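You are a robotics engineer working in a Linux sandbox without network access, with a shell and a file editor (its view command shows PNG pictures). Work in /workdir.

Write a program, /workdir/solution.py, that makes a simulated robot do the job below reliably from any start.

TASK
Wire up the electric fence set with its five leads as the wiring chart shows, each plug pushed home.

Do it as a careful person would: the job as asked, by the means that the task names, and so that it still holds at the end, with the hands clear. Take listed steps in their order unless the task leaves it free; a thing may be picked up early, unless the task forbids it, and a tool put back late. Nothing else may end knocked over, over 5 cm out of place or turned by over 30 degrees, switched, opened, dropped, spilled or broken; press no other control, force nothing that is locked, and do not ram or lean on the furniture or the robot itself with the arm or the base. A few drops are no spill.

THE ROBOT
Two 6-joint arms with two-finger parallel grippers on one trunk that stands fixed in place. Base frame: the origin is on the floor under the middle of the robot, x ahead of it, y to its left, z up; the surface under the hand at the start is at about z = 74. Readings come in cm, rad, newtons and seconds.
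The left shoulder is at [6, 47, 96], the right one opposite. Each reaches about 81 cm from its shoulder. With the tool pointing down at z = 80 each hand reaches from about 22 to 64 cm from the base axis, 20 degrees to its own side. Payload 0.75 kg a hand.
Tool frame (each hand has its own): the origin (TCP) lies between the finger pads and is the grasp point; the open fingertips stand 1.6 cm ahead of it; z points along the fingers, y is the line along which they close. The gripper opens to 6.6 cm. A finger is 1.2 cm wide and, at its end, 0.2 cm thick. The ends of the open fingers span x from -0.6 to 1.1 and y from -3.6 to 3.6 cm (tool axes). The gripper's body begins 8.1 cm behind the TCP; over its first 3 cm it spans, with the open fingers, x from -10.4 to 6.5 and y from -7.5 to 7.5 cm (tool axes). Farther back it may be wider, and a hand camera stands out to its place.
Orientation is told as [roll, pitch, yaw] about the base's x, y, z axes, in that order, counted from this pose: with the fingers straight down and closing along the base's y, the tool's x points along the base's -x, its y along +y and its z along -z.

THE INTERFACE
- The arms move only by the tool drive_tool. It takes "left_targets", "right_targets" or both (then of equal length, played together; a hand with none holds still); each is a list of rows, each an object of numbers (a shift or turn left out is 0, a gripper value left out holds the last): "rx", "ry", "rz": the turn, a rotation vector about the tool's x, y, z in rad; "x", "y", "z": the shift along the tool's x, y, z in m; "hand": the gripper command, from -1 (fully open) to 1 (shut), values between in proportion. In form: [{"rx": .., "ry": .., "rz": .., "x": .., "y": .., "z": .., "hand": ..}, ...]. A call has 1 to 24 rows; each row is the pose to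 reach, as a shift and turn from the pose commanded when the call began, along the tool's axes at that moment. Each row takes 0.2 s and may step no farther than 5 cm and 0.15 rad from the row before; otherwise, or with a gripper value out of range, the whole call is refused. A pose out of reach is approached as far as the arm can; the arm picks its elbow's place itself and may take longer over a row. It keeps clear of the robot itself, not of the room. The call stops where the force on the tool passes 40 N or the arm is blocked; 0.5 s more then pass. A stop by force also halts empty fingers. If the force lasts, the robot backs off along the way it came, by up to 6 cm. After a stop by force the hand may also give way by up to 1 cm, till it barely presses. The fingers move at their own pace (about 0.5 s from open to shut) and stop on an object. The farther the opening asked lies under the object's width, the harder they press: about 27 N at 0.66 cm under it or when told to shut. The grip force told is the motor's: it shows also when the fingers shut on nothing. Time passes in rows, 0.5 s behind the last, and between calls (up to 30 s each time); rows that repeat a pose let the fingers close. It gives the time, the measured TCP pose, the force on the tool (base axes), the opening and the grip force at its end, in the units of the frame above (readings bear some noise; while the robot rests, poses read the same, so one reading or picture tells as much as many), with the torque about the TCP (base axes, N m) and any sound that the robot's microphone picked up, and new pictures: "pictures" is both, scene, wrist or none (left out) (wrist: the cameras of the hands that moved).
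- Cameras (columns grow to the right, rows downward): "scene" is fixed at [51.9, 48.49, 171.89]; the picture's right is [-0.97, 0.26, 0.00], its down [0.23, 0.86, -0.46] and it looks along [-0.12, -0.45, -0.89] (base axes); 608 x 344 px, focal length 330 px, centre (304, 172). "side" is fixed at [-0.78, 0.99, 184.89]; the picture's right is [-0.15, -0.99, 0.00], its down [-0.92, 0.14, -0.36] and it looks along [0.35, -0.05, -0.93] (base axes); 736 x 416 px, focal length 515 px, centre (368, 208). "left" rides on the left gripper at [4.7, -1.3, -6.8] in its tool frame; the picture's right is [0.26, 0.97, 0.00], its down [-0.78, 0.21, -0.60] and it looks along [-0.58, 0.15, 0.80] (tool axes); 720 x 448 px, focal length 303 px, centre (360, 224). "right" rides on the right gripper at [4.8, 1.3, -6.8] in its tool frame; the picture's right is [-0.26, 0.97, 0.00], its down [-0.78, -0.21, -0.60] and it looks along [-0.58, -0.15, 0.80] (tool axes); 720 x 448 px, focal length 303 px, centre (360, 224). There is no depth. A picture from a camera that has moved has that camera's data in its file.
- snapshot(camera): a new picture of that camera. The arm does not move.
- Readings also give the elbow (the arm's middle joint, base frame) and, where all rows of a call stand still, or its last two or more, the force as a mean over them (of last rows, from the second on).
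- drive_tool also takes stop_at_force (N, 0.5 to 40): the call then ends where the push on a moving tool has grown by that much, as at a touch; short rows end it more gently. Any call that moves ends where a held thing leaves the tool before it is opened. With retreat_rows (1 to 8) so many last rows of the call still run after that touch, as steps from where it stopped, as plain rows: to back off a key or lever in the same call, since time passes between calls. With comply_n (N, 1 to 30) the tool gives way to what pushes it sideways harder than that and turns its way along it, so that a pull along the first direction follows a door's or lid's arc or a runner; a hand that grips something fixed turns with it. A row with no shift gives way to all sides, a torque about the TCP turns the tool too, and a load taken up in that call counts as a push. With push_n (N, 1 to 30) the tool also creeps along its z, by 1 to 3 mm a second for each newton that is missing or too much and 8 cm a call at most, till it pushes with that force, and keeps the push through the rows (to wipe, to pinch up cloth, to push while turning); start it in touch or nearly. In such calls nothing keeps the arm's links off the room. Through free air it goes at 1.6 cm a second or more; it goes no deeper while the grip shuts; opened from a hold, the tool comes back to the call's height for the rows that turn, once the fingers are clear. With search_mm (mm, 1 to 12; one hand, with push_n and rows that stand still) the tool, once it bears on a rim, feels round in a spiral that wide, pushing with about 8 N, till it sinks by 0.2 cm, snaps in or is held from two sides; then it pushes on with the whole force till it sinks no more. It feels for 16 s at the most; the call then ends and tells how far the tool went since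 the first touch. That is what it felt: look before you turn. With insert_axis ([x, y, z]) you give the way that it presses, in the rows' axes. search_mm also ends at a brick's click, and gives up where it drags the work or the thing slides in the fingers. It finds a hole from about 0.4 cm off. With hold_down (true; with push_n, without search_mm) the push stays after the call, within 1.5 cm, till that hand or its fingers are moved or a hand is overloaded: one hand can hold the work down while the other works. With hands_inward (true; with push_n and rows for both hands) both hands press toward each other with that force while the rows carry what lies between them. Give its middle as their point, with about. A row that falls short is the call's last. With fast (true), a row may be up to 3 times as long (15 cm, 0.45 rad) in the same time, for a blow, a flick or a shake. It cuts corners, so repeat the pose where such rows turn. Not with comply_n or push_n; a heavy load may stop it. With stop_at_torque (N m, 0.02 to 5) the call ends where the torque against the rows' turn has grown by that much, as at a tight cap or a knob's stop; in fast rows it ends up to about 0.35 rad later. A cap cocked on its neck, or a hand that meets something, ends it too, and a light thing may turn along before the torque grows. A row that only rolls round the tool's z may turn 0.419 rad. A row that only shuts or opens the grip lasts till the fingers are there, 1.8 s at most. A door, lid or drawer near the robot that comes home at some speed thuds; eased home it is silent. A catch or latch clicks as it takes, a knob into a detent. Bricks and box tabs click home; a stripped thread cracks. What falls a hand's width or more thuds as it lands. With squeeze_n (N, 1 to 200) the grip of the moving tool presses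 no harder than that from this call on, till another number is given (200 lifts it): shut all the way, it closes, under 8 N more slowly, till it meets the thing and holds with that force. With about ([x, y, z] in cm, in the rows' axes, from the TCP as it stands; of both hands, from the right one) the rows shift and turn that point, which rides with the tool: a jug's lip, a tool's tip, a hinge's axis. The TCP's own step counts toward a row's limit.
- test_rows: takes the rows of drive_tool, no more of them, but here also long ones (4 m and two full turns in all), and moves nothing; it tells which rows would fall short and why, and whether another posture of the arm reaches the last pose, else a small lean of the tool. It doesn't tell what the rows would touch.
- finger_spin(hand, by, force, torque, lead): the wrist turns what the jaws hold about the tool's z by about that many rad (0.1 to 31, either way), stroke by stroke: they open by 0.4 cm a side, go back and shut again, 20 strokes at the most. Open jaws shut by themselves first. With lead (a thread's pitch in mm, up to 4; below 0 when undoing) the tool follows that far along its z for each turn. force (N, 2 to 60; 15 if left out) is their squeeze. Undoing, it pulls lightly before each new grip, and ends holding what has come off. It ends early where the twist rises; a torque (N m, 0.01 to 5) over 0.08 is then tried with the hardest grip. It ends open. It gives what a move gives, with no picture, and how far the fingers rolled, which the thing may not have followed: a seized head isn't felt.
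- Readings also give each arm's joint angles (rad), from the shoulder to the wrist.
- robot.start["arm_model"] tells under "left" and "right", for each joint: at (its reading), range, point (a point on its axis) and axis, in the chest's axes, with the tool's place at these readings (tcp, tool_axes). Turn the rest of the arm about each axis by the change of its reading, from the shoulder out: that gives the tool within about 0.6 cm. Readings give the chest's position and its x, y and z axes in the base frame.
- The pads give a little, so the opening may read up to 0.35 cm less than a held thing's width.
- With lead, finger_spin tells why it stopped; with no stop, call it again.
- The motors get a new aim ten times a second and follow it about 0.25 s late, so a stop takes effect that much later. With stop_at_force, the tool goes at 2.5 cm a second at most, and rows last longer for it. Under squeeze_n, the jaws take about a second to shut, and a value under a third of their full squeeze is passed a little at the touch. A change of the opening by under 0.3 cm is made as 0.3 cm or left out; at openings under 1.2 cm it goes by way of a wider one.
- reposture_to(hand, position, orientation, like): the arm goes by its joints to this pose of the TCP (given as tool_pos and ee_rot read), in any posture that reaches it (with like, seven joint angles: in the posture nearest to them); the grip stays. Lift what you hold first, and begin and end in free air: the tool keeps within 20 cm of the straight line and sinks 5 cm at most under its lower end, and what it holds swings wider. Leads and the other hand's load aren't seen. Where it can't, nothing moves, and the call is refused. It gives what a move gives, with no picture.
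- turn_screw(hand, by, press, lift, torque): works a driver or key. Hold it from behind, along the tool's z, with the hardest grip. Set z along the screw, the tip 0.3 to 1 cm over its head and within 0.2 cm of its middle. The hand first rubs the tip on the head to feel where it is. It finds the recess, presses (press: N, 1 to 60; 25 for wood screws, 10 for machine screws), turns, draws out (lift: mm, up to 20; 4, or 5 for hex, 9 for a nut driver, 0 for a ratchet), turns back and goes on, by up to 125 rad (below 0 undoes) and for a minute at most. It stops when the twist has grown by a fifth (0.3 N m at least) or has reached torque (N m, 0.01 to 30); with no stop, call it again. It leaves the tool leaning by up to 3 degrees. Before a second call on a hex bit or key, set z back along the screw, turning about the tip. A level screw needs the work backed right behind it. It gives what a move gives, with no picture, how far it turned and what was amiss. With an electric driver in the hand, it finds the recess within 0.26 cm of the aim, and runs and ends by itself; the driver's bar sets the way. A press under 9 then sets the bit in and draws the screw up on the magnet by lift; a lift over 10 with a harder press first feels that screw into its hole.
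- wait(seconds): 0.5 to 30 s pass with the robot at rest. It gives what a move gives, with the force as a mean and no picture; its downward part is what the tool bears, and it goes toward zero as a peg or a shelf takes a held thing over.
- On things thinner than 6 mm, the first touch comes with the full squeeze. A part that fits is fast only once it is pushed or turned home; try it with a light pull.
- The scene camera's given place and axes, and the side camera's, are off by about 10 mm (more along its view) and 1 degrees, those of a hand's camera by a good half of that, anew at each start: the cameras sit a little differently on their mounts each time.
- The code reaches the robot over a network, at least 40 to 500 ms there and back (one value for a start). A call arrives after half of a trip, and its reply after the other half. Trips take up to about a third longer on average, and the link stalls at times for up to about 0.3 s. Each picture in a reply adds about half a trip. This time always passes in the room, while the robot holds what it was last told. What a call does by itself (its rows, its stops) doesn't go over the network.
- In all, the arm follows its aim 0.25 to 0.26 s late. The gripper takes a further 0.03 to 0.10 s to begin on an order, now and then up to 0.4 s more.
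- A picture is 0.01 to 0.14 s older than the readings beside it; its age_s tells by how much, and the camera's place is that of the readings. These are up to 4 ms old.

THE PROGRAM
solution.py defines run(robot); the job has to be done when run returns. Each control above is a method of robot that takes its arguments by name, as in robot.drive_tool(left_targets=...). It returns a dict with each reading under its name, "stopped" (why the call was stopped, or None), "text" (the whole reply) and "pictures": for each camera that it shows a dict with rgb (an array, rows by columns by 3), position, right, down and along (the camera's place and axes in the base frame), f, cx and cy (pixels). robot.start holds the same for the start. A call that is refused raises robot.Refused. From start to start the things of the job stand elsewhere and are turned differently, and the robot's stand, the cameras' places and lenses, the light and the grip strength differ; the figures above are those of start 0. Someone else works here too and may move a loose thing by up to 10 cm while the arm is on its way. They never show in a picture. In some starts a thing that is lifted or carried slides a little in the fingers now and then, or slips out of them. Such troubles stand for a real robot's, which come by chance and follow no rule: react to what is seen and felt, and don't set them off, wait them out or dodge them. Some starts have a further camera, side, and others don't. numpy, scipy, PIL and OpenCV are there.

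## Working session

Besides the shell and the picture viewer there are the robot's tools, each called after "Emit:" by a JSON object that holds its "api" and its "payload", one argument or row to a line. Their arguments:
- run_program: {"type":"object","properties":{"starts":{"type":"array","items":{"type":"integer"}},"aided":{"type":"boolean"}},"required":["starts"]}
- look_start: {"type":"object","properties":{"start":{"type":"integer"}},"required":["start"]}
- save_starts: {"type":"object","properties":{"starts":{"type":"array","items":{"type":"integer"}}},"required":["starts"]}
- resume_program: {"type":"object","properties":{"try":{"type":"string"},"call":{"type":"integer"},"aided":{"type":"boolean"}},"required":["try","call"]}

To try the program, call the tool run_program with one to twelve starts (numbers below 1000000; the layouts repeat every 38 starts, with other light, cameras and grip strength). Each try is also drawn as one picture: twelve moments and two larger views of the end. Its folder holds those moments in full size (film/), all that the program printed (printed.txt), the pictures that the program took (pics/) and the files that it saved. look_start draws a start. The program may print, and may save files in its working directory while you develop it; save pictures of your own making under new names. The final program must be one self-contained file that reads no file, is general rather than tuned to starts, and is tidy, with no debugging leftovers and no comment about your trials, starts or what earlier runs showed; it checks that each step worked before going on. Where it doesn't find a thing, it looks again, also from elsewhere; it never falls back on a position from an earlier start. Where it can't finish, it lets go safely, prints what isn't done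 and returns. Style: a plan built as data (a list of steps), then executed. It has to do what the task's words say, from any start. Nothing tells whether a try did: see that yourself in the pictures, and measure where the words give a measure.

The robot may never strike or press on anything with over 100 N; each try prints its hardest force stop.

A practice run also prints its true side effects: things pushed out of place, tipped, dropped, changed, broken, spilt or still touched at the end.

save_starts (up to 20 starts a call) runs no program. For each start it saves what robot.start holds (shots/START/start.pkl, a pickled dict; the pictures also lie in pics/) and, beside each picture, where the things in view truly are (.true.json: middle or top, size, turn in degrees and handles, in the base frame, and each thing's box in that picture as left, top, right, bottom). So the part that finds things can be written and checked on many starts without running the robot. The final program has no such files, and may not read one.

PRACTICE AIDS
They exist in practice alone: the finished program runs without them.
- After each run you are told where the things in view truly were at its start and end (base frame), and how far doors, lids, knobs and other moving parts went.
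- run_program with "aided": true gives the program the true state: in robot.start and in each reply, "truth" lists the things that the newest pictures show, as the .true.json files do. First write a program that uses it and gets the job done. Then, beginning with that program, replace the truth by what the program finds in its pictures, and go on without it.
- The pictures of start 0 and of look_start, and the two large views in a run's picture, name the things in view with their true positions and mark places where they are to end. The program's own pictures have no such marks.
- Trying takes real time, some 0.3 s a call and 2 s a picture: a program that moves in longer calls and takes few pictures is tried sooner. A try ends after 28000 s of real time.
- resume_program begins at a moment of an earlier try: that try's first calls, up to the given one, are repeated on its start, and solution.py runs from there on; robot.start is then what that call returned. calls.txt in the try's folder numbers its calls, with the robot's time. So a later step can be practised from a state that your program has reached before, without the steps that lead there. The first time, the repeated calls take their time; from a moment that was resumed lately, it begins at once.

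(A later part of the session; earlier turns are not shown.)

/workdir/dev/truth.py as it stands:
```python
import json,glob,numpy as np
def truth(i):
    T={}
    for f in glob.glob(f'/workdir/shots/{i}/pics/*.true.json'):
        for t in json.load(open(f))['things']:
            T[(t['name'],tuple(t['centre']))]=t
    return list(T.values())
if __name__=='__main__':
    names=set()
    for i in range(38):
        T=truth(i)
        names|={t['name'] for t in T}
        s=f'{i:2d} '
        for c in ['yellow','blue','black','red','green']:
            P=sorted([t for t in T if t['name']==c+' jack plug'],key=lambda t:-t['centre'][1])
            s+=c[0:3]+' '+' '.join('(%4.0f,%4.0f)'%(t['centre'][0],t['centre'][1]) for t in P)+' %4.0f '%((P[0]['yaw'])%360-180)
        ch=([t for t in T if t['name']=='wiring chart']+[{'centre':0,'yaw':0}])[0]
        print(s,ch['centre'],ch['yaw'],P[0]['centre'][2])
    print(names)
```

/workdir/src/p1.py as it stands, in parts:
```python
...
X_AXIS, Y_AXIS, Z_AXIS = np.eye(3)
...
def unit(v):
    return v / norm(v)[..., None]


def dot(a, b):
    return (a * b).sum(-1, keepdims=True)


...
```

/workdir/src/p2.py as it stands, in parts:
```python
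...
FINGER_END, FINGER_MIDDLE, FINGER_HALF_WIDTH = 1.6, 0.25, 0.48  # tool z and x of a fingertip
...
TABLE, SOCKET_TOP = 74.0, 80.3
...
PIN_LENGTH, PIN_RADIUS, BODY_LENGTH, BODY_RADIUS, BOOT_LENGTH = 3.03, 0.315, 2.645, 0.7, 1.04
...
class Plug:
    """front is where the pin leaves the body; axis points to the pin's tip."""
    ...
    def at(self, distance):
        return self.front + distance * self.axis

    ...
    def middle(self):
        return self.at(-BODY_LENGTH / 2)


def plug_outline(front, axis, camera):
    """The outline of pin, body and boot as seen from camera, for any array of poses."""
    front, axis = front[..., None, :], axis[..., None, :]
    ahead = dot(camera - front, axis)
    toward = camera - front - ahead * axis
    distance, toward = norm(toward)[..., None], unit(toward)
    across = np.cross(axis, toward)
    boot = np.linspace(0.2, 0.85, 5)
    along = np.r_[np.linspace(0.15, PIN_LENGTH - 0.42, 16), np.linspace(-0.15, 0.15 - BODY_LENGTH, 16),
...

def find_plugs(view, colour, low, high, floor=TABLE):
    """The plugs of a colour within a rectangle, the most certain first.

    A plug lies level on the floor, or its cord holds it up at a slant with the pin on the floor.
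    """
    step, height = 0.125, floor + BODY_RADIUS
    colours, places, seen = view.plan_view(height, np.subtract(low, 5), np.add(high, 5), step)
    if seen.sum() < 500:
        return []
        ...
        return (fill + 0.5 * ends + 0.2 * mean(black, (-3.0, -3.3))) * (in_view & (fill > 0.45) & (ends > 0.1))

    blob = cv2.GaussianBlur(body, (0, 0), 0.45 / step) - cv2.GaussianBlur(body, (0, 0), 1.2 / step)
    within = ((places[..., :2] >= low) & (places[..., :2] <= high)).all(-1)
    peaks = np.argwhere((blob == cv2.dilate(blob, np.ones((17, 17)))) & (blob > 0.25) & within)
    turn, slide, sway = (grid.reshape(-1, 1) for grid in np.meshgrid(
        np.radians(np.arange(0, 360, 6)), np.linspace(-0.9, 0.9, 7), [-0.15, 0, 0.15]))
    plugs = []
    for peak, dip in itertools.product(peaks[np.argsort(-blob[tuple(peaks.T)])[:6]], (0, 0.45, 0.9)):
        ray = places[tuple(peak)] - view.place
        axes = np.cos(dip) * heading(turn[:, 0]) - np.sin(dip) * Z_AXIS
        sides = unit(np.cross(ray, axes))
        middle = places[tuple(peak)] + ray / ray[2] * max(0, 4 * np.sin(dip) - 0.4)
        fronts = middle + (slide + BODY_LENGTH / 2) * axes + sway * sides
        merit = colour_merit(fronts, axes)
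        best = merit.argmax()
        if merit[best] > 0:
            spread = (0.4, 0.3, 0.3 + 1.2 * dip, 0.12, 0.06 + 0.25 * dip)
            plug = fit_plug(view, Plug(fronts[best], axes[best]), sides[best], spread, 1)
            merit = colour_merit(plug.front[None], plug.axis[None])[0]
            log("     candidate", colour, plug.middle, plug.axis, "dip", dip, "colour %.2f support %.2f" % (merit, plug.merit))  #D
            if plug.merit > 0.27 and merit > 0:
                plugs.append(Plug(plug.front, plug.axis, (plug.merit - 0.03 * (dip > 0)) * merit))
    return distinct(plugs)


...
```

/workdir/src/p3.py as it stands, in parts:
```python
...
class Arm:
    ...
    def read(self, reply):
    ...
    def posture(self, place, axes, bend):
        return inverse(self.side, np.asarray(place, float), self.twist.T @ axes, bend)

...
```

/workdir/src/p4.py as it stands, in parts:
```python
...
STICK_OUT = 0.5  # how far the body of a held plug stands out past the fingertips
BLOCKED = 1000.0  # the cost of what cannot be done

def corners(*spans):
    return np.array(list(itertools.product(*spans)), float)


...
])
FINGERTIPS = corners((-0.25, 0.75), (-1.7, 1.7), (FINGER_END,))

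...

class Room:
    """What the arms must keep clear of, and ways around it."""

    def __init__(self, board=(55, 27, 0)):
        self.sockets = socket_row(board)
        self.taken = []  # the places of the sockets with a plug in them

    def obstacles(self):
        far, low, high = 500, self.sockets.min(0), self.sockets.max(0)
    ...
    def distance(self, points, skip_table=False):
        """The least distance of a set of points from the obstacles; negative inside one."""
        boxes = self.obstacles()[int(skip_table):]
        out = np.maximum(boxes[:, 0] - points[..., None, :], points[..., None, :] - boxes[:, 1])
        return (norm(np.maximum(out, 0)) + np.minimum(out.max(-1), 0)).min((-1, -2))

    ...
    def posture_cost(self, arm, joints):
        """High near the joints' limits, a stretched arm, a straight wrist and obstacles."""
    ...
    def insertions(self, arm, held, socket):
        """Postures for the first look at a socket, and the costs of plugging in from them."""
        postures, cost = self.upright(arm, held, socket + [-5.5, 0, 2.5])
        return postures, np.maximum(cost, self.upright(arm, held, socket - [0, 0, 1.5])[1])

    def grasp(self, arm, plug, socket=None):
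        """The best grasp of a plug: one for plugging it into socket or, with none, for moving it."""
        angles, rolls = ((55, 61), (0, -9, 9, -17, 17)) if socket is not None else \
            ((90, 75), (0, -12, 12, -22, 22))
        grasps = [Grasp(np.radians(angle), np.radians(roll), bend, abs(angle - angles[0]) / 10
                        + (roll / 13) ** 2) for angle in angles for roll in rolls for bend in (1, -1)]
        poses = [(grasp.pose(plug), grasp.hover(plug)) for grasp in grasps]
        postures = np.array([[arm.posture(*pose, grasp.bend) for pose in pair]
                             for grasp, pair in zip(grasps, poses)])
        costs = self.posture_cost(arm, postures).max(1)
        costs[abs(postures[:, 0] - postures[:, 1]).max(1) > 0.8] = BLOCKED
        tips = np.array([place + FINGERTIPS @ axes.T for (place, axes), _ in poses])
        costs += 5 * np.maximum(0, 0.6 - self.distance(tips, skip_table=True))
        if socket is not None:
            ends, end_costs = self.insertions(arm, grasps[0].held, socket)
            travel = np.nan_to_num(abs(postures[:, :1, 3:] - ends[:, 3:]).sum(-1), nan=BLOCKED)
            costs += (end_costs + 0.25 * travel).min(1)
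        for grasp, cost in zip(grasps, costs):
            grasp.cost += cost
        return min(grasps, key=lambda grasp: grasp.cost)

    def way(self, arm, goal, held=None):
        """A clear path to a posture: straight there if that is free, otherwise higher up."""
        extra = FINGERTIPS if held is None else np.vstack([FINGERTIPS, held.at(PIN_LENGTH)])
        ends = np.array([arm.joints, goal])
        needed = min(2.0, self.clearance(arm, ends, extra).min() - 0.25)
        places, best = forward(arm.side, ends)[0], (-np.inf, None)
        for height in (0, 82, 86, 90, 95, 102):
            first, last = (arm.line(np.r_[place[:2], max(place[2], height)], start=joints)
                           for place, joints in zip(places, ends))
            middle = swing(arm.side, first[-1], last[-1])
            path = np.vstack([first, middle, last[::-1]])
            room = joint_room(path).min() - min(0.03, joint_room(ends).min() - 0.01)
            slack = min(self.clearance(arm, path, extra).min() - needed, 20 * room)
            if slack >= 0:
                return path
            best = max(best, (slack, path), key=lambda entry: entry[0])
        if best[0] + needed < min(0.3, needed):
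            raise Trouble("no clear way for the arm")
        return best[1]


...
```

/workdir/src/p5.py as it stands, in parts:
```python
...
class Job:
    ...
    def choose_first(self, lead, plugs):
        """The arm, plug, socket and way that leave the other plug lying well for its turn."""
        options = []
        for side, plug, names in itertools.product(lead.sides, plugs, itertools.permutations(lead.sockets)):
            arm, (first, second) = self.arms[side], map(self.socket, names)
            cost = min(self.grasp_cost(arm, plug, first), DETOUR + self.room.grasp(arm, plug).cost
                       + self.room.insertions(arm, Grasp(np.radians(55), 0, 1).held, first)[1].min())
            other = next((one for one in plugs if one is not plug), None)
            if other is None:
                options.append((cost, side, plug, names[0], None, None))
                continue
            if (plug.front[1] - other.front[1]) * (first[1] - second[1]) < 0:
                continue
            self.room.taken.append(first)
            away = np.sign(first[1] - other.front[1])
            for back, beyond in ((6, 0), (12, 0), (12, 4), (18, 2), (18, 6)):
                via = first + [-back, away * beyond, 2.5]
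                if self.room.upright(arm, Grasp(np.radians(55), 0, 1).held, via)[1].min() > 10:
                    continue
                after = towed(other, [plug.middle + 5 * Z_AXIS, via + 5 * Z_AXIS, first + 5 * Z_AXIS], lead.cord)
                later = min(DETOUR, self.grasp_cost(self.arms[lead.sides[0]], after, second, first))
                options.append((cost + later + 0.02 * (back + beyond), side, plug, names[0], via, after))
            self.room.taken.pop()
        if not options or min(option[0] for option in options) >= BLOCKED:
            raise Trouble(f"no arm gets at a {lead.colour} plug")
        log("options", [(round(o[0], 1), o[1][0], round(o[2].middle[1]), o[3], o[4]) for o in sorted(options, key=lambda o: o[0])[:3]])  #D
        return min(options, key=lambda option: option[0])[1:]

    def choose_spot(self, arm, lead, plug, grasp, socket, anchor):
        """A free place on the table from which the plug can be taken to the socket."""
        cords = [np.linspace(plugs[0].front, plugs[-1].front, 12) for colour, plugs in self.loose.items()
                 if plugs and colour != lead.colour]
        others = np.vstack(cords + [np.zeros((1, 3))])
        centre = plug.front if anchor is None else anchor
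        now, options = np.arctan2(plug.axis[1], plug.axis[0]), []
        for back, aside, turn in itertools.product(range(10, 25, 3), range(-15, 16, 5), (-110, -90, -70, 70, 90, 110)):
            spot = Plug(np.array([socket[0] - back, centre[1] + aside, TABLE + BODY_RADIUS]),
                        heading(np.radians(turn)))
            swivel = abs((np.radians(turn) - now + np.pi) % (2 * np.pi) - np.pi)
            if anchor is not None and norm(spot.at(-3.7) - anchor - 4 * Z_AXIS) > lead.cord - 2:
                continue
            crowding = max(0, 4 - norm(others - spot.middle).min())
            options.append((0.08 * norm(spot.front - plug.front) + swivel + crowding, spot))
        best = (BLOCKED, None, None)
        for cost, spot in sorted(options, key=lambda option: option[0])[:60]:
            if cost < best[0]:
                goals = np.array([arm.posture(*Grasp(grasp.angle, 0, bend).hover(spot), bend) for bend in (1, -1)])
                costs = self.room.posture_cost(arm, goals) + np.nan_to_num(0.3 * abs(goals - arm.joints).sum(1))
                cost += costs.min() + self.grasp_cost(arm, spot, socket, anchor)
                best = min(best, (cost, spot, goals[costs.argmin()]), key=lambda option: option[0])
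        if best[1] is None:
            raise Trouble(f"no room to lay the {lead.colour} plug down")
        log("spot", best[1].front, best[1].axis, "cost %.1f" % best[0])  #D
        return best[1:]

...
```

```bash
cd /workdir && python - <<'E'
s=open('src/p2.py').read()
s=s.replace("def find_plugs(view, colour, low, high, floor=TABLE):","def find_plugs(view, colour, low, high, floor=TABLE, dips=(0, 0.45, 0.9)):")
s=s.replace("[:6]], (0, 0.45, 0.9)):","[:6]], dips):")
s=s.replace('''            if plug.merit > 0.27 and merit > 0:
                plugs.append(Plug(plug.front, plug.axis, (plug.merit - 0.03 * (dip > 0)) * merit))
''','''            if plug.merit > 0.27 and merit > 0 and abs(plug.dip - dip) < 0.4:
                plugs.append(Plug(plug.front, plug.axis, plug.merit * merit * (1 - 0.2 * dip)))
''')
s=s.replace('''        return self.at(-BODY_LENGTH / 2)
''','''        return self.at(-BODY_LENGTH / 2)

    @property
    def dip(self):
        return np.arcsin(-self.axis[2])

    @property
    def floor(self):
        """The height of its lowest point."""
        return min(self.middle[2] - BODY_RADIUS, self.at(PIN_LENGTH - PIN_RADIUS)[2] - PIN_RADIUS)
''')
open('src/p2.py','w').write(s)

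s=open('src/p4.py').read()
a=s.index('FINGERTIPS = '); b=s.index('class Room')
s=s[:a]+'''FINGERTIPS = corners((-0.35, 0.85), (-1.7, 1.7), (FINGER_END,))


@dataclass
class Grasp:
    """A way to take a plug: the angle from the fingers to the pin and the roll round the pin.

    Both may be arrays, for many grasps at once.
    """
    angle: float
    roll: float
    bend: int = 1
    cost: float = 0.0

    def down(self, plug):
        """The way across the plug along which the fingers go over it."""
        level = unit(np.cross(plug.axis, Z_AXIS) + 1e-9 * X_AXIS)
        roll = np.asarray(self.roll)[..., None]
        return np.cos(roll) * np.cross(plug.axis, level) - np.sin(roll) * level

    def pose(self, plug):
        """The tool's place and axes: the plug deep in the fingers, but these clear of its floor."""
        angle, down = np.asarray(self.angle)[..., None], self.down(plug)
        sine, cosine = np.sin(angle), np.cos(angle)
        x, z = sine * plug.axis - cosine * down, cosine * plug.axis + sine * down
        axes = np.stack([x, np.cross(z, x), z], -1)
        ahead = (FINGER_MIDDLE + FINGER_HALF_WIDTH) * sine + FINGER_END * cosine + STICK_OUT
        place = plug.front - ahead * plug.axis - GRASP_DEPTH * down
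        lowest = place[..., 2:] + (axes[..., 2, :] @ FINGERTIPS.T).min(-1, keepdims=True)
        lift = np.maximum(0, plug.floor + 0.22 - lowest) / np.maximum(-down[..., 2:], 0.2)
        return place - lift * down, axes

    def hover(self, plug):
        place, axes = self.pose(plug)
        return place - 3.5 * axes[..., 2] + 1.5 * Z_AXIS, axes

    def held(self, plug):
        """The plug in the tool's frame."""
        place, axes = self.pose(plug)
        return Plug((plug.front - place) @ axes, plug.axis @ axes)


USUAL_HOLD = Grasp(np.radians(55), 0).held(Plug(np.zeros(3), X_AXIS))


'''+s[b:]
s=s.replace("BLOCKED = 1000.0","GRASP_DEPTH = 0.8  # how far the plug's axis passes ahead of the tool point, at best\nBLOCKED = 1000.0")
a=s.index('    def grasp(self'); b=s.index('    def way(')
s=s[:a]+'''    def grasp(self, arm, plug, socket=None):
        """The best grasp of a plug: one for plugging it into socket or, with none, for moving it."""
        angles = (55, 61) if socket is not None else (90, 75, 60)
        rolls = [0] + [sign * roll for roll in (6, 12, 20, 30, 45, 60, 80, 100) for sign in (1, -1)]
        angle, roll, bend = corners(np.radians(angles), np.radians(rolls), (1, -1)).T
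        grasps = Grasp(angle, roll, bend)
        place, axes = grasps.pose(plug)
        postures = np.array([arm.posture(place, axes, bend), arm.posture(*grasps.hover(plug), bend)])
        costs = self.posture_cost(arm, postures).max(0) + 5 * abs(angle - angle[0]) + abs(roll)
        costs += BLOCKED * (abs(postures[0] - postures[1]).max(1) > 0.8)
        shallow = dot(plug.front - place, grasps.down(plug))[:, 0] - (1.05 if socket is not None else 1.2)
        costs += 14 * np.maximum(0, shallow) + BLOCKED * (shallow > 0.3)
        tips = place[:, None] + FINGERTIPS @ np.swapaxes(axes, 1, 2)
        costs += 5 * np.maximum(0, 0.6 - self.distance(tips, skip_table=True))
        if socket is not None:
            ends, end_costs = self.insertions(arm, USUAL_HOLD, socket)
            travel = np.nan_to_num(abs(postures[0, :, None, 3:] - ends[:, 3:]).sum(-1), nan=BLOCKED)
            costs += (end_costs + 0.25 * travel).min(1)
        best = costs.argmin()
        return Grasp(angle[best], roll[best], int(bend[best]), costs[best])

'''+s[b:]
open('src/p4.py','w').write(s)

s=open('src/p5.py').read()
s=s.replace("Grasp(np.radians(55), 0, 1).held","USUAL_HOLD")
s=s.replace("Grasp(grasp.angle, 0, bend).hover(spot)","Grasp(grasp.angle, 0).hover(spot)")
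open('src/p5.py','w').write(s)
E
cd dev; python f4.py | tail; python plan_test.py $(seq 0 37) | sed 's/ v[0-9]*//g'
```

```text
ANG 11 2 blue [  0.73  -2.01  -0.19 173.79   0.43  -0.02]
ANG 11 3 yellow [-0.63 -0.57  1.77 18.72  0.41 -0.58]
ANG 11 8 black [ -0.08   0.91   1.36 -20.47   0.39  -0.68]
ANG 11 8 red [ -0.89   2.3    2.23 -64.51   0.61  -0.84]
ANG 13 9 red [ -0.18   1.56   1.47 -78.31   0.62  -0.9 ]
ANG 22 8 green [ -0.5    1.81   1.97 -77.48   0.48  -0.89]
ANG 26 2 yellow [-1.44 -2.01  1.98 72.71  0.62 -0.84]
ANG 26 3 yellow [-0.74 -2.07  2.4  57.49  0.49 -0.96]
ANG 35 2 yellow [-1.29 -2.29  2.05 97.54  0.43 -0.95]
164 [ 0.19  0.08 -0.09  1.32  0.76 -0.02] [ 0.46  0.7   0.47 20.01  0.15  0.19] [0.32 0.48 0.63] 1.6686651243103876
0 (50, 27.5) | blu l1 99.0 99.0(8.1) | gre r9 3.0 3.8 | yel l2 2.6 0.9 | red r8 0.7 1.0 | bla r4 0.7 99.0(0.0) 2.0s
1 (50, 32.5) | yel l2 3.3 0.9 | gre r9 2.8 0.7 | red r8 0.8 0.9 | blu l1 1.0 0.8 | bla l4 1.7 99.0(0.6) 1.9s
2 (50, 27.5) | gre r9 99.0 0.7 | yel l0 3.7 1.0 | blu l1 1.0 1.0 | red r6 0.7 0.7 | bla r5 2.2 99.0(0.0) 1.8s
3 (50, 27.5) | yel l2 2.8 0.9 | gre r7 1.5 0.7 | red r6 0.8 0.7 | blu l1 99.0 1.4 | bla r5 0.9 99.0(0.0) 1.9s
4 (50, 22.5) | yel l2 3.4 1.4 | gre r9 3.5 0.7 | blu l1 1.0 1.0 | red r8 0.7 0.7 | bla r4 0.9 99.0(0.0) 1.8s
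5 (50, 22.5) | gre r9 3.5 1.0 | yel l0 2.2 1.1 | blu l1 1.0 1.3 | red r6 0.7 0.6 | bla r4 2.0 99.0(0.0) 1.9s
6 (50, 17.5) | yel l0 6.1 3.8 | blu l1 0.9 2.1 | gre r9 0.6 0.7 | red r8 0.7 0.6 | bla r4 0.7 99.0(0.0) 1.7s
7 (60, 22.5) | yel l0 4.7 3.1 | gre r9 0.9 0.8 | blu l1 1.0 2.8 | red r8 0.7 0.9 | bla r4 0.8 99.0(0.0) 1.9s
8 (55, 32.5) | gre r9 3.6 1.2 | yel l2 1.9 0.8 | red r8 0.8 0.9 | blu l1 1.0 0.9 | bla r5 0.9 99.0(0.0) 1.9s
9 (50, 27.5) | gre r9 3.5 0.7 | yel l2 3.1 0.9 | red r6 0.8 0.8 | blu l1 1.0 0.7 | bla r4 2.2 99.0(0.0) 2.0s
10 (50, 27.5) | yel l0 4.7 2.0 | red r6 0.8 0.7 | gre r7 0.7 0.7 | blu l1 1.0 1.0 | bla r5 1.0 99.0(0.0) 1.9s
11 (60, 22.5) | gre r7 3.8 3.7 | yel l0 3.9 2.0 | blu l1 1.0 2.9 | red r6 0.9 0.8 | bla r4 0.6 99.0(0.1) 1.8s
12 (50, 27.5) | yel l2 3.4 0.9 | gre r9 1.8 0.7 | red r6 2.2 0.8 | blu l1 1.0 0.8 | bla r4 4.3 99.0(0.0) 1.8s
13 (55, 22.5) | gre r9 3.4 3.6 | blu l1 1.0 3.5 | red r8 0.7 0.7 | yel l0 1.0 0.9 | bla r5 1.0 99.0(0.0) 1.8s
14 (50, 27.5) | yel l0 3.5 0.9 | gre r7 0.7 0.7 | red r6 0.9 0.7 | blu l1 99.0 1.2 | bla r4 4.8 99.0(0.0) 1.8s
15 (50, 32.5) | yel l2 1.2 0.8 | gre r9 0.7 1.0 | red r8 1.0 1.0 | blu l1 3.2 0.9 | bla r5 99.0 99.0(0.0) 1.9s
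16 (50, 17.5) | gre r9 3.5 0.7 | yel l0 2.3 1.0 | red r8 0.7 0.6 | blu l1 0.9 2.3 | bla r4 0.7 99.0(0.0) 1.6s
17 (50, 27.5) | yel l2 3.4 1.2 | gre r9 2.1 0.7 | blu l1 1.0 0.9 | red r8 0.8 0.7 | bla r4 1.9 99.0(0.0) 1.8s
18 (50, 32.5) | gre r9 4.0 3.3 | yel l2 3.5 0.8 | red r6 0.9 0.9 | blu l3 1.7 1.1 | bla r5 0.9 99.0(0.0) 1.8s
19 (55, 22.5) | yel l0 4.6 3.6 | gre r9 3.5 1.9 | red r6 0.7 0.6 | blu l1 1.2 2.0 | bla r4 0.9 99.0(0.0) 1.9s
20 (50, 27.5) | yel l0 3.7 1.0 | gre r9 1.5 0.7 | red r8 0.8 0.7 | blu l1 1.4 0.8 | bla r4 0.6 99.0(0.0) 1.9s
21 (50, 37.5) | gre r9 3.6 1.9 | yel l0 3.6 0.8 | red r6 0.7 1.0 | blu l1 0.9 0.9 | bla l4 0.9 99.0(2.7) 2.1s
22 (50, 27.5) | red r6 2.9 0.8 | yel l0 3.7 1.0 | gre r9 2.4 0.9 | blu l1 1.0 1.4 | bla r4 3.1 99.0(0.0) 1.9s
23 (55, 22.5) | gre r9 3.6 0.7 | yel l0 1.0 0.8 | red r6 0.7 0.6 | blu l1 1.6 1.7 | bla r4 2.1 99.0(0.0) 1.9s
24 (50, 27.5) | gre r7 3.7 2.1 | yel l2 3.4 2.5 | blu l1 1.0 0.8 | red r6 0.7 0.7 | bla r4 99.0 99.0(0.0) 1.8s
25 (50, 27.5) | yel l2 2.7 0.9 | red r6 0.8 0.8 | gre r7 0.9 0.6 | blu l1 2.1 0.8 | bla r4 0.7 99.0(0.0) 1.9s
26 (55, 27.5) | yel l2 2.7 0.9 | gre r9 2.4 0.8 | red r8 0.7 0.8 | blu l1 1.0 1.1 | bla r5 1.0 99.0(0.0) 1.8s
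27 (50, 27.5) | yel l0 4.3 1.9 | gre r7 0.7 0.7 | red r6 0.7 0.7 | blu l3 1.7 1.9 | bla r5 1.5 99.0(0.0) 1.9s
28 (50, 37.5) | yel l0 3.6 0.8 | gre r9 0.8 0.9 | blu l1 0.9 0.9 | red r6 1.3 1.0 | bla l5 0.9 99.0(0.6) 1.8s
29 (55, 27.5) | gre r9 2.6 3.9 | yel l2 3.3 1.9 | red r6 0.9 0.7 | blu l1 1.0 1.6 | bla r4 0.7 99.0(0.0) 1.9s
30 (50, 27.5) | yel l2 3.4 0.9 | gre r9 3.5 0.7 | red r8 0.8 0.8 | blu l1 1.0 0.8 | bla r4 0.6 99.0(0.0) 1.8s
31 (55, 32.5) | gre r9 3.6 0.8 | yel l0 3.6 0.9 | blu l3 0.7 1.0 | red r8 0.8 0.9 | bla r5 1.0 99.0(0.0) 2.0s
32 (55, 22.5) | gre r9 3.5 1.4 | yel l2 3.6 1.4 | red r8 0.7 0.7 | blu l1 1.0 2.6 | bla r4 0.9 99.0(0.0) 1.8s
33 (55, 27.5) | yel l0 3.7 2.1 | gre r7 0.8 0.7 | red r8 0.7 1.0 | blu l1 1.1 1.7 | bla r5 1.4 99.0(0.0) 2.0s
34 (50, 27.5) | gre r9 3.5 1.0 | yel l2 3.4 0.9 | red r6 0.8 0.7 | blu l1 1.0 0.9 | bla r5 99.0 99.0(0.0) 2.0s
35 (50, 37.5) | gre r9 3.6 0.8 | yel l2 1.7 0.8 | red r8 1.0 0.9 | blu l3 99.0 1.7 | bla r5 0.9 99.0(0.0) 2.1s
36 (50, 22.5) | gre r9 3.4 0.7 | yel l0 1.3 0.9 | red r8 0.7 0.7 | blu l1 2.3 0.9 | bla r5 99.0 99.0(0.0) 1.9s
37 (50, 27.5) | red r6 4.6 0.8 | yel l0 3.7 1.2 | gre r7 0.8 3.5 | blu l1 1.0 0.9 | bla r5 3.3 99.0(0.0) 2.2s
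```

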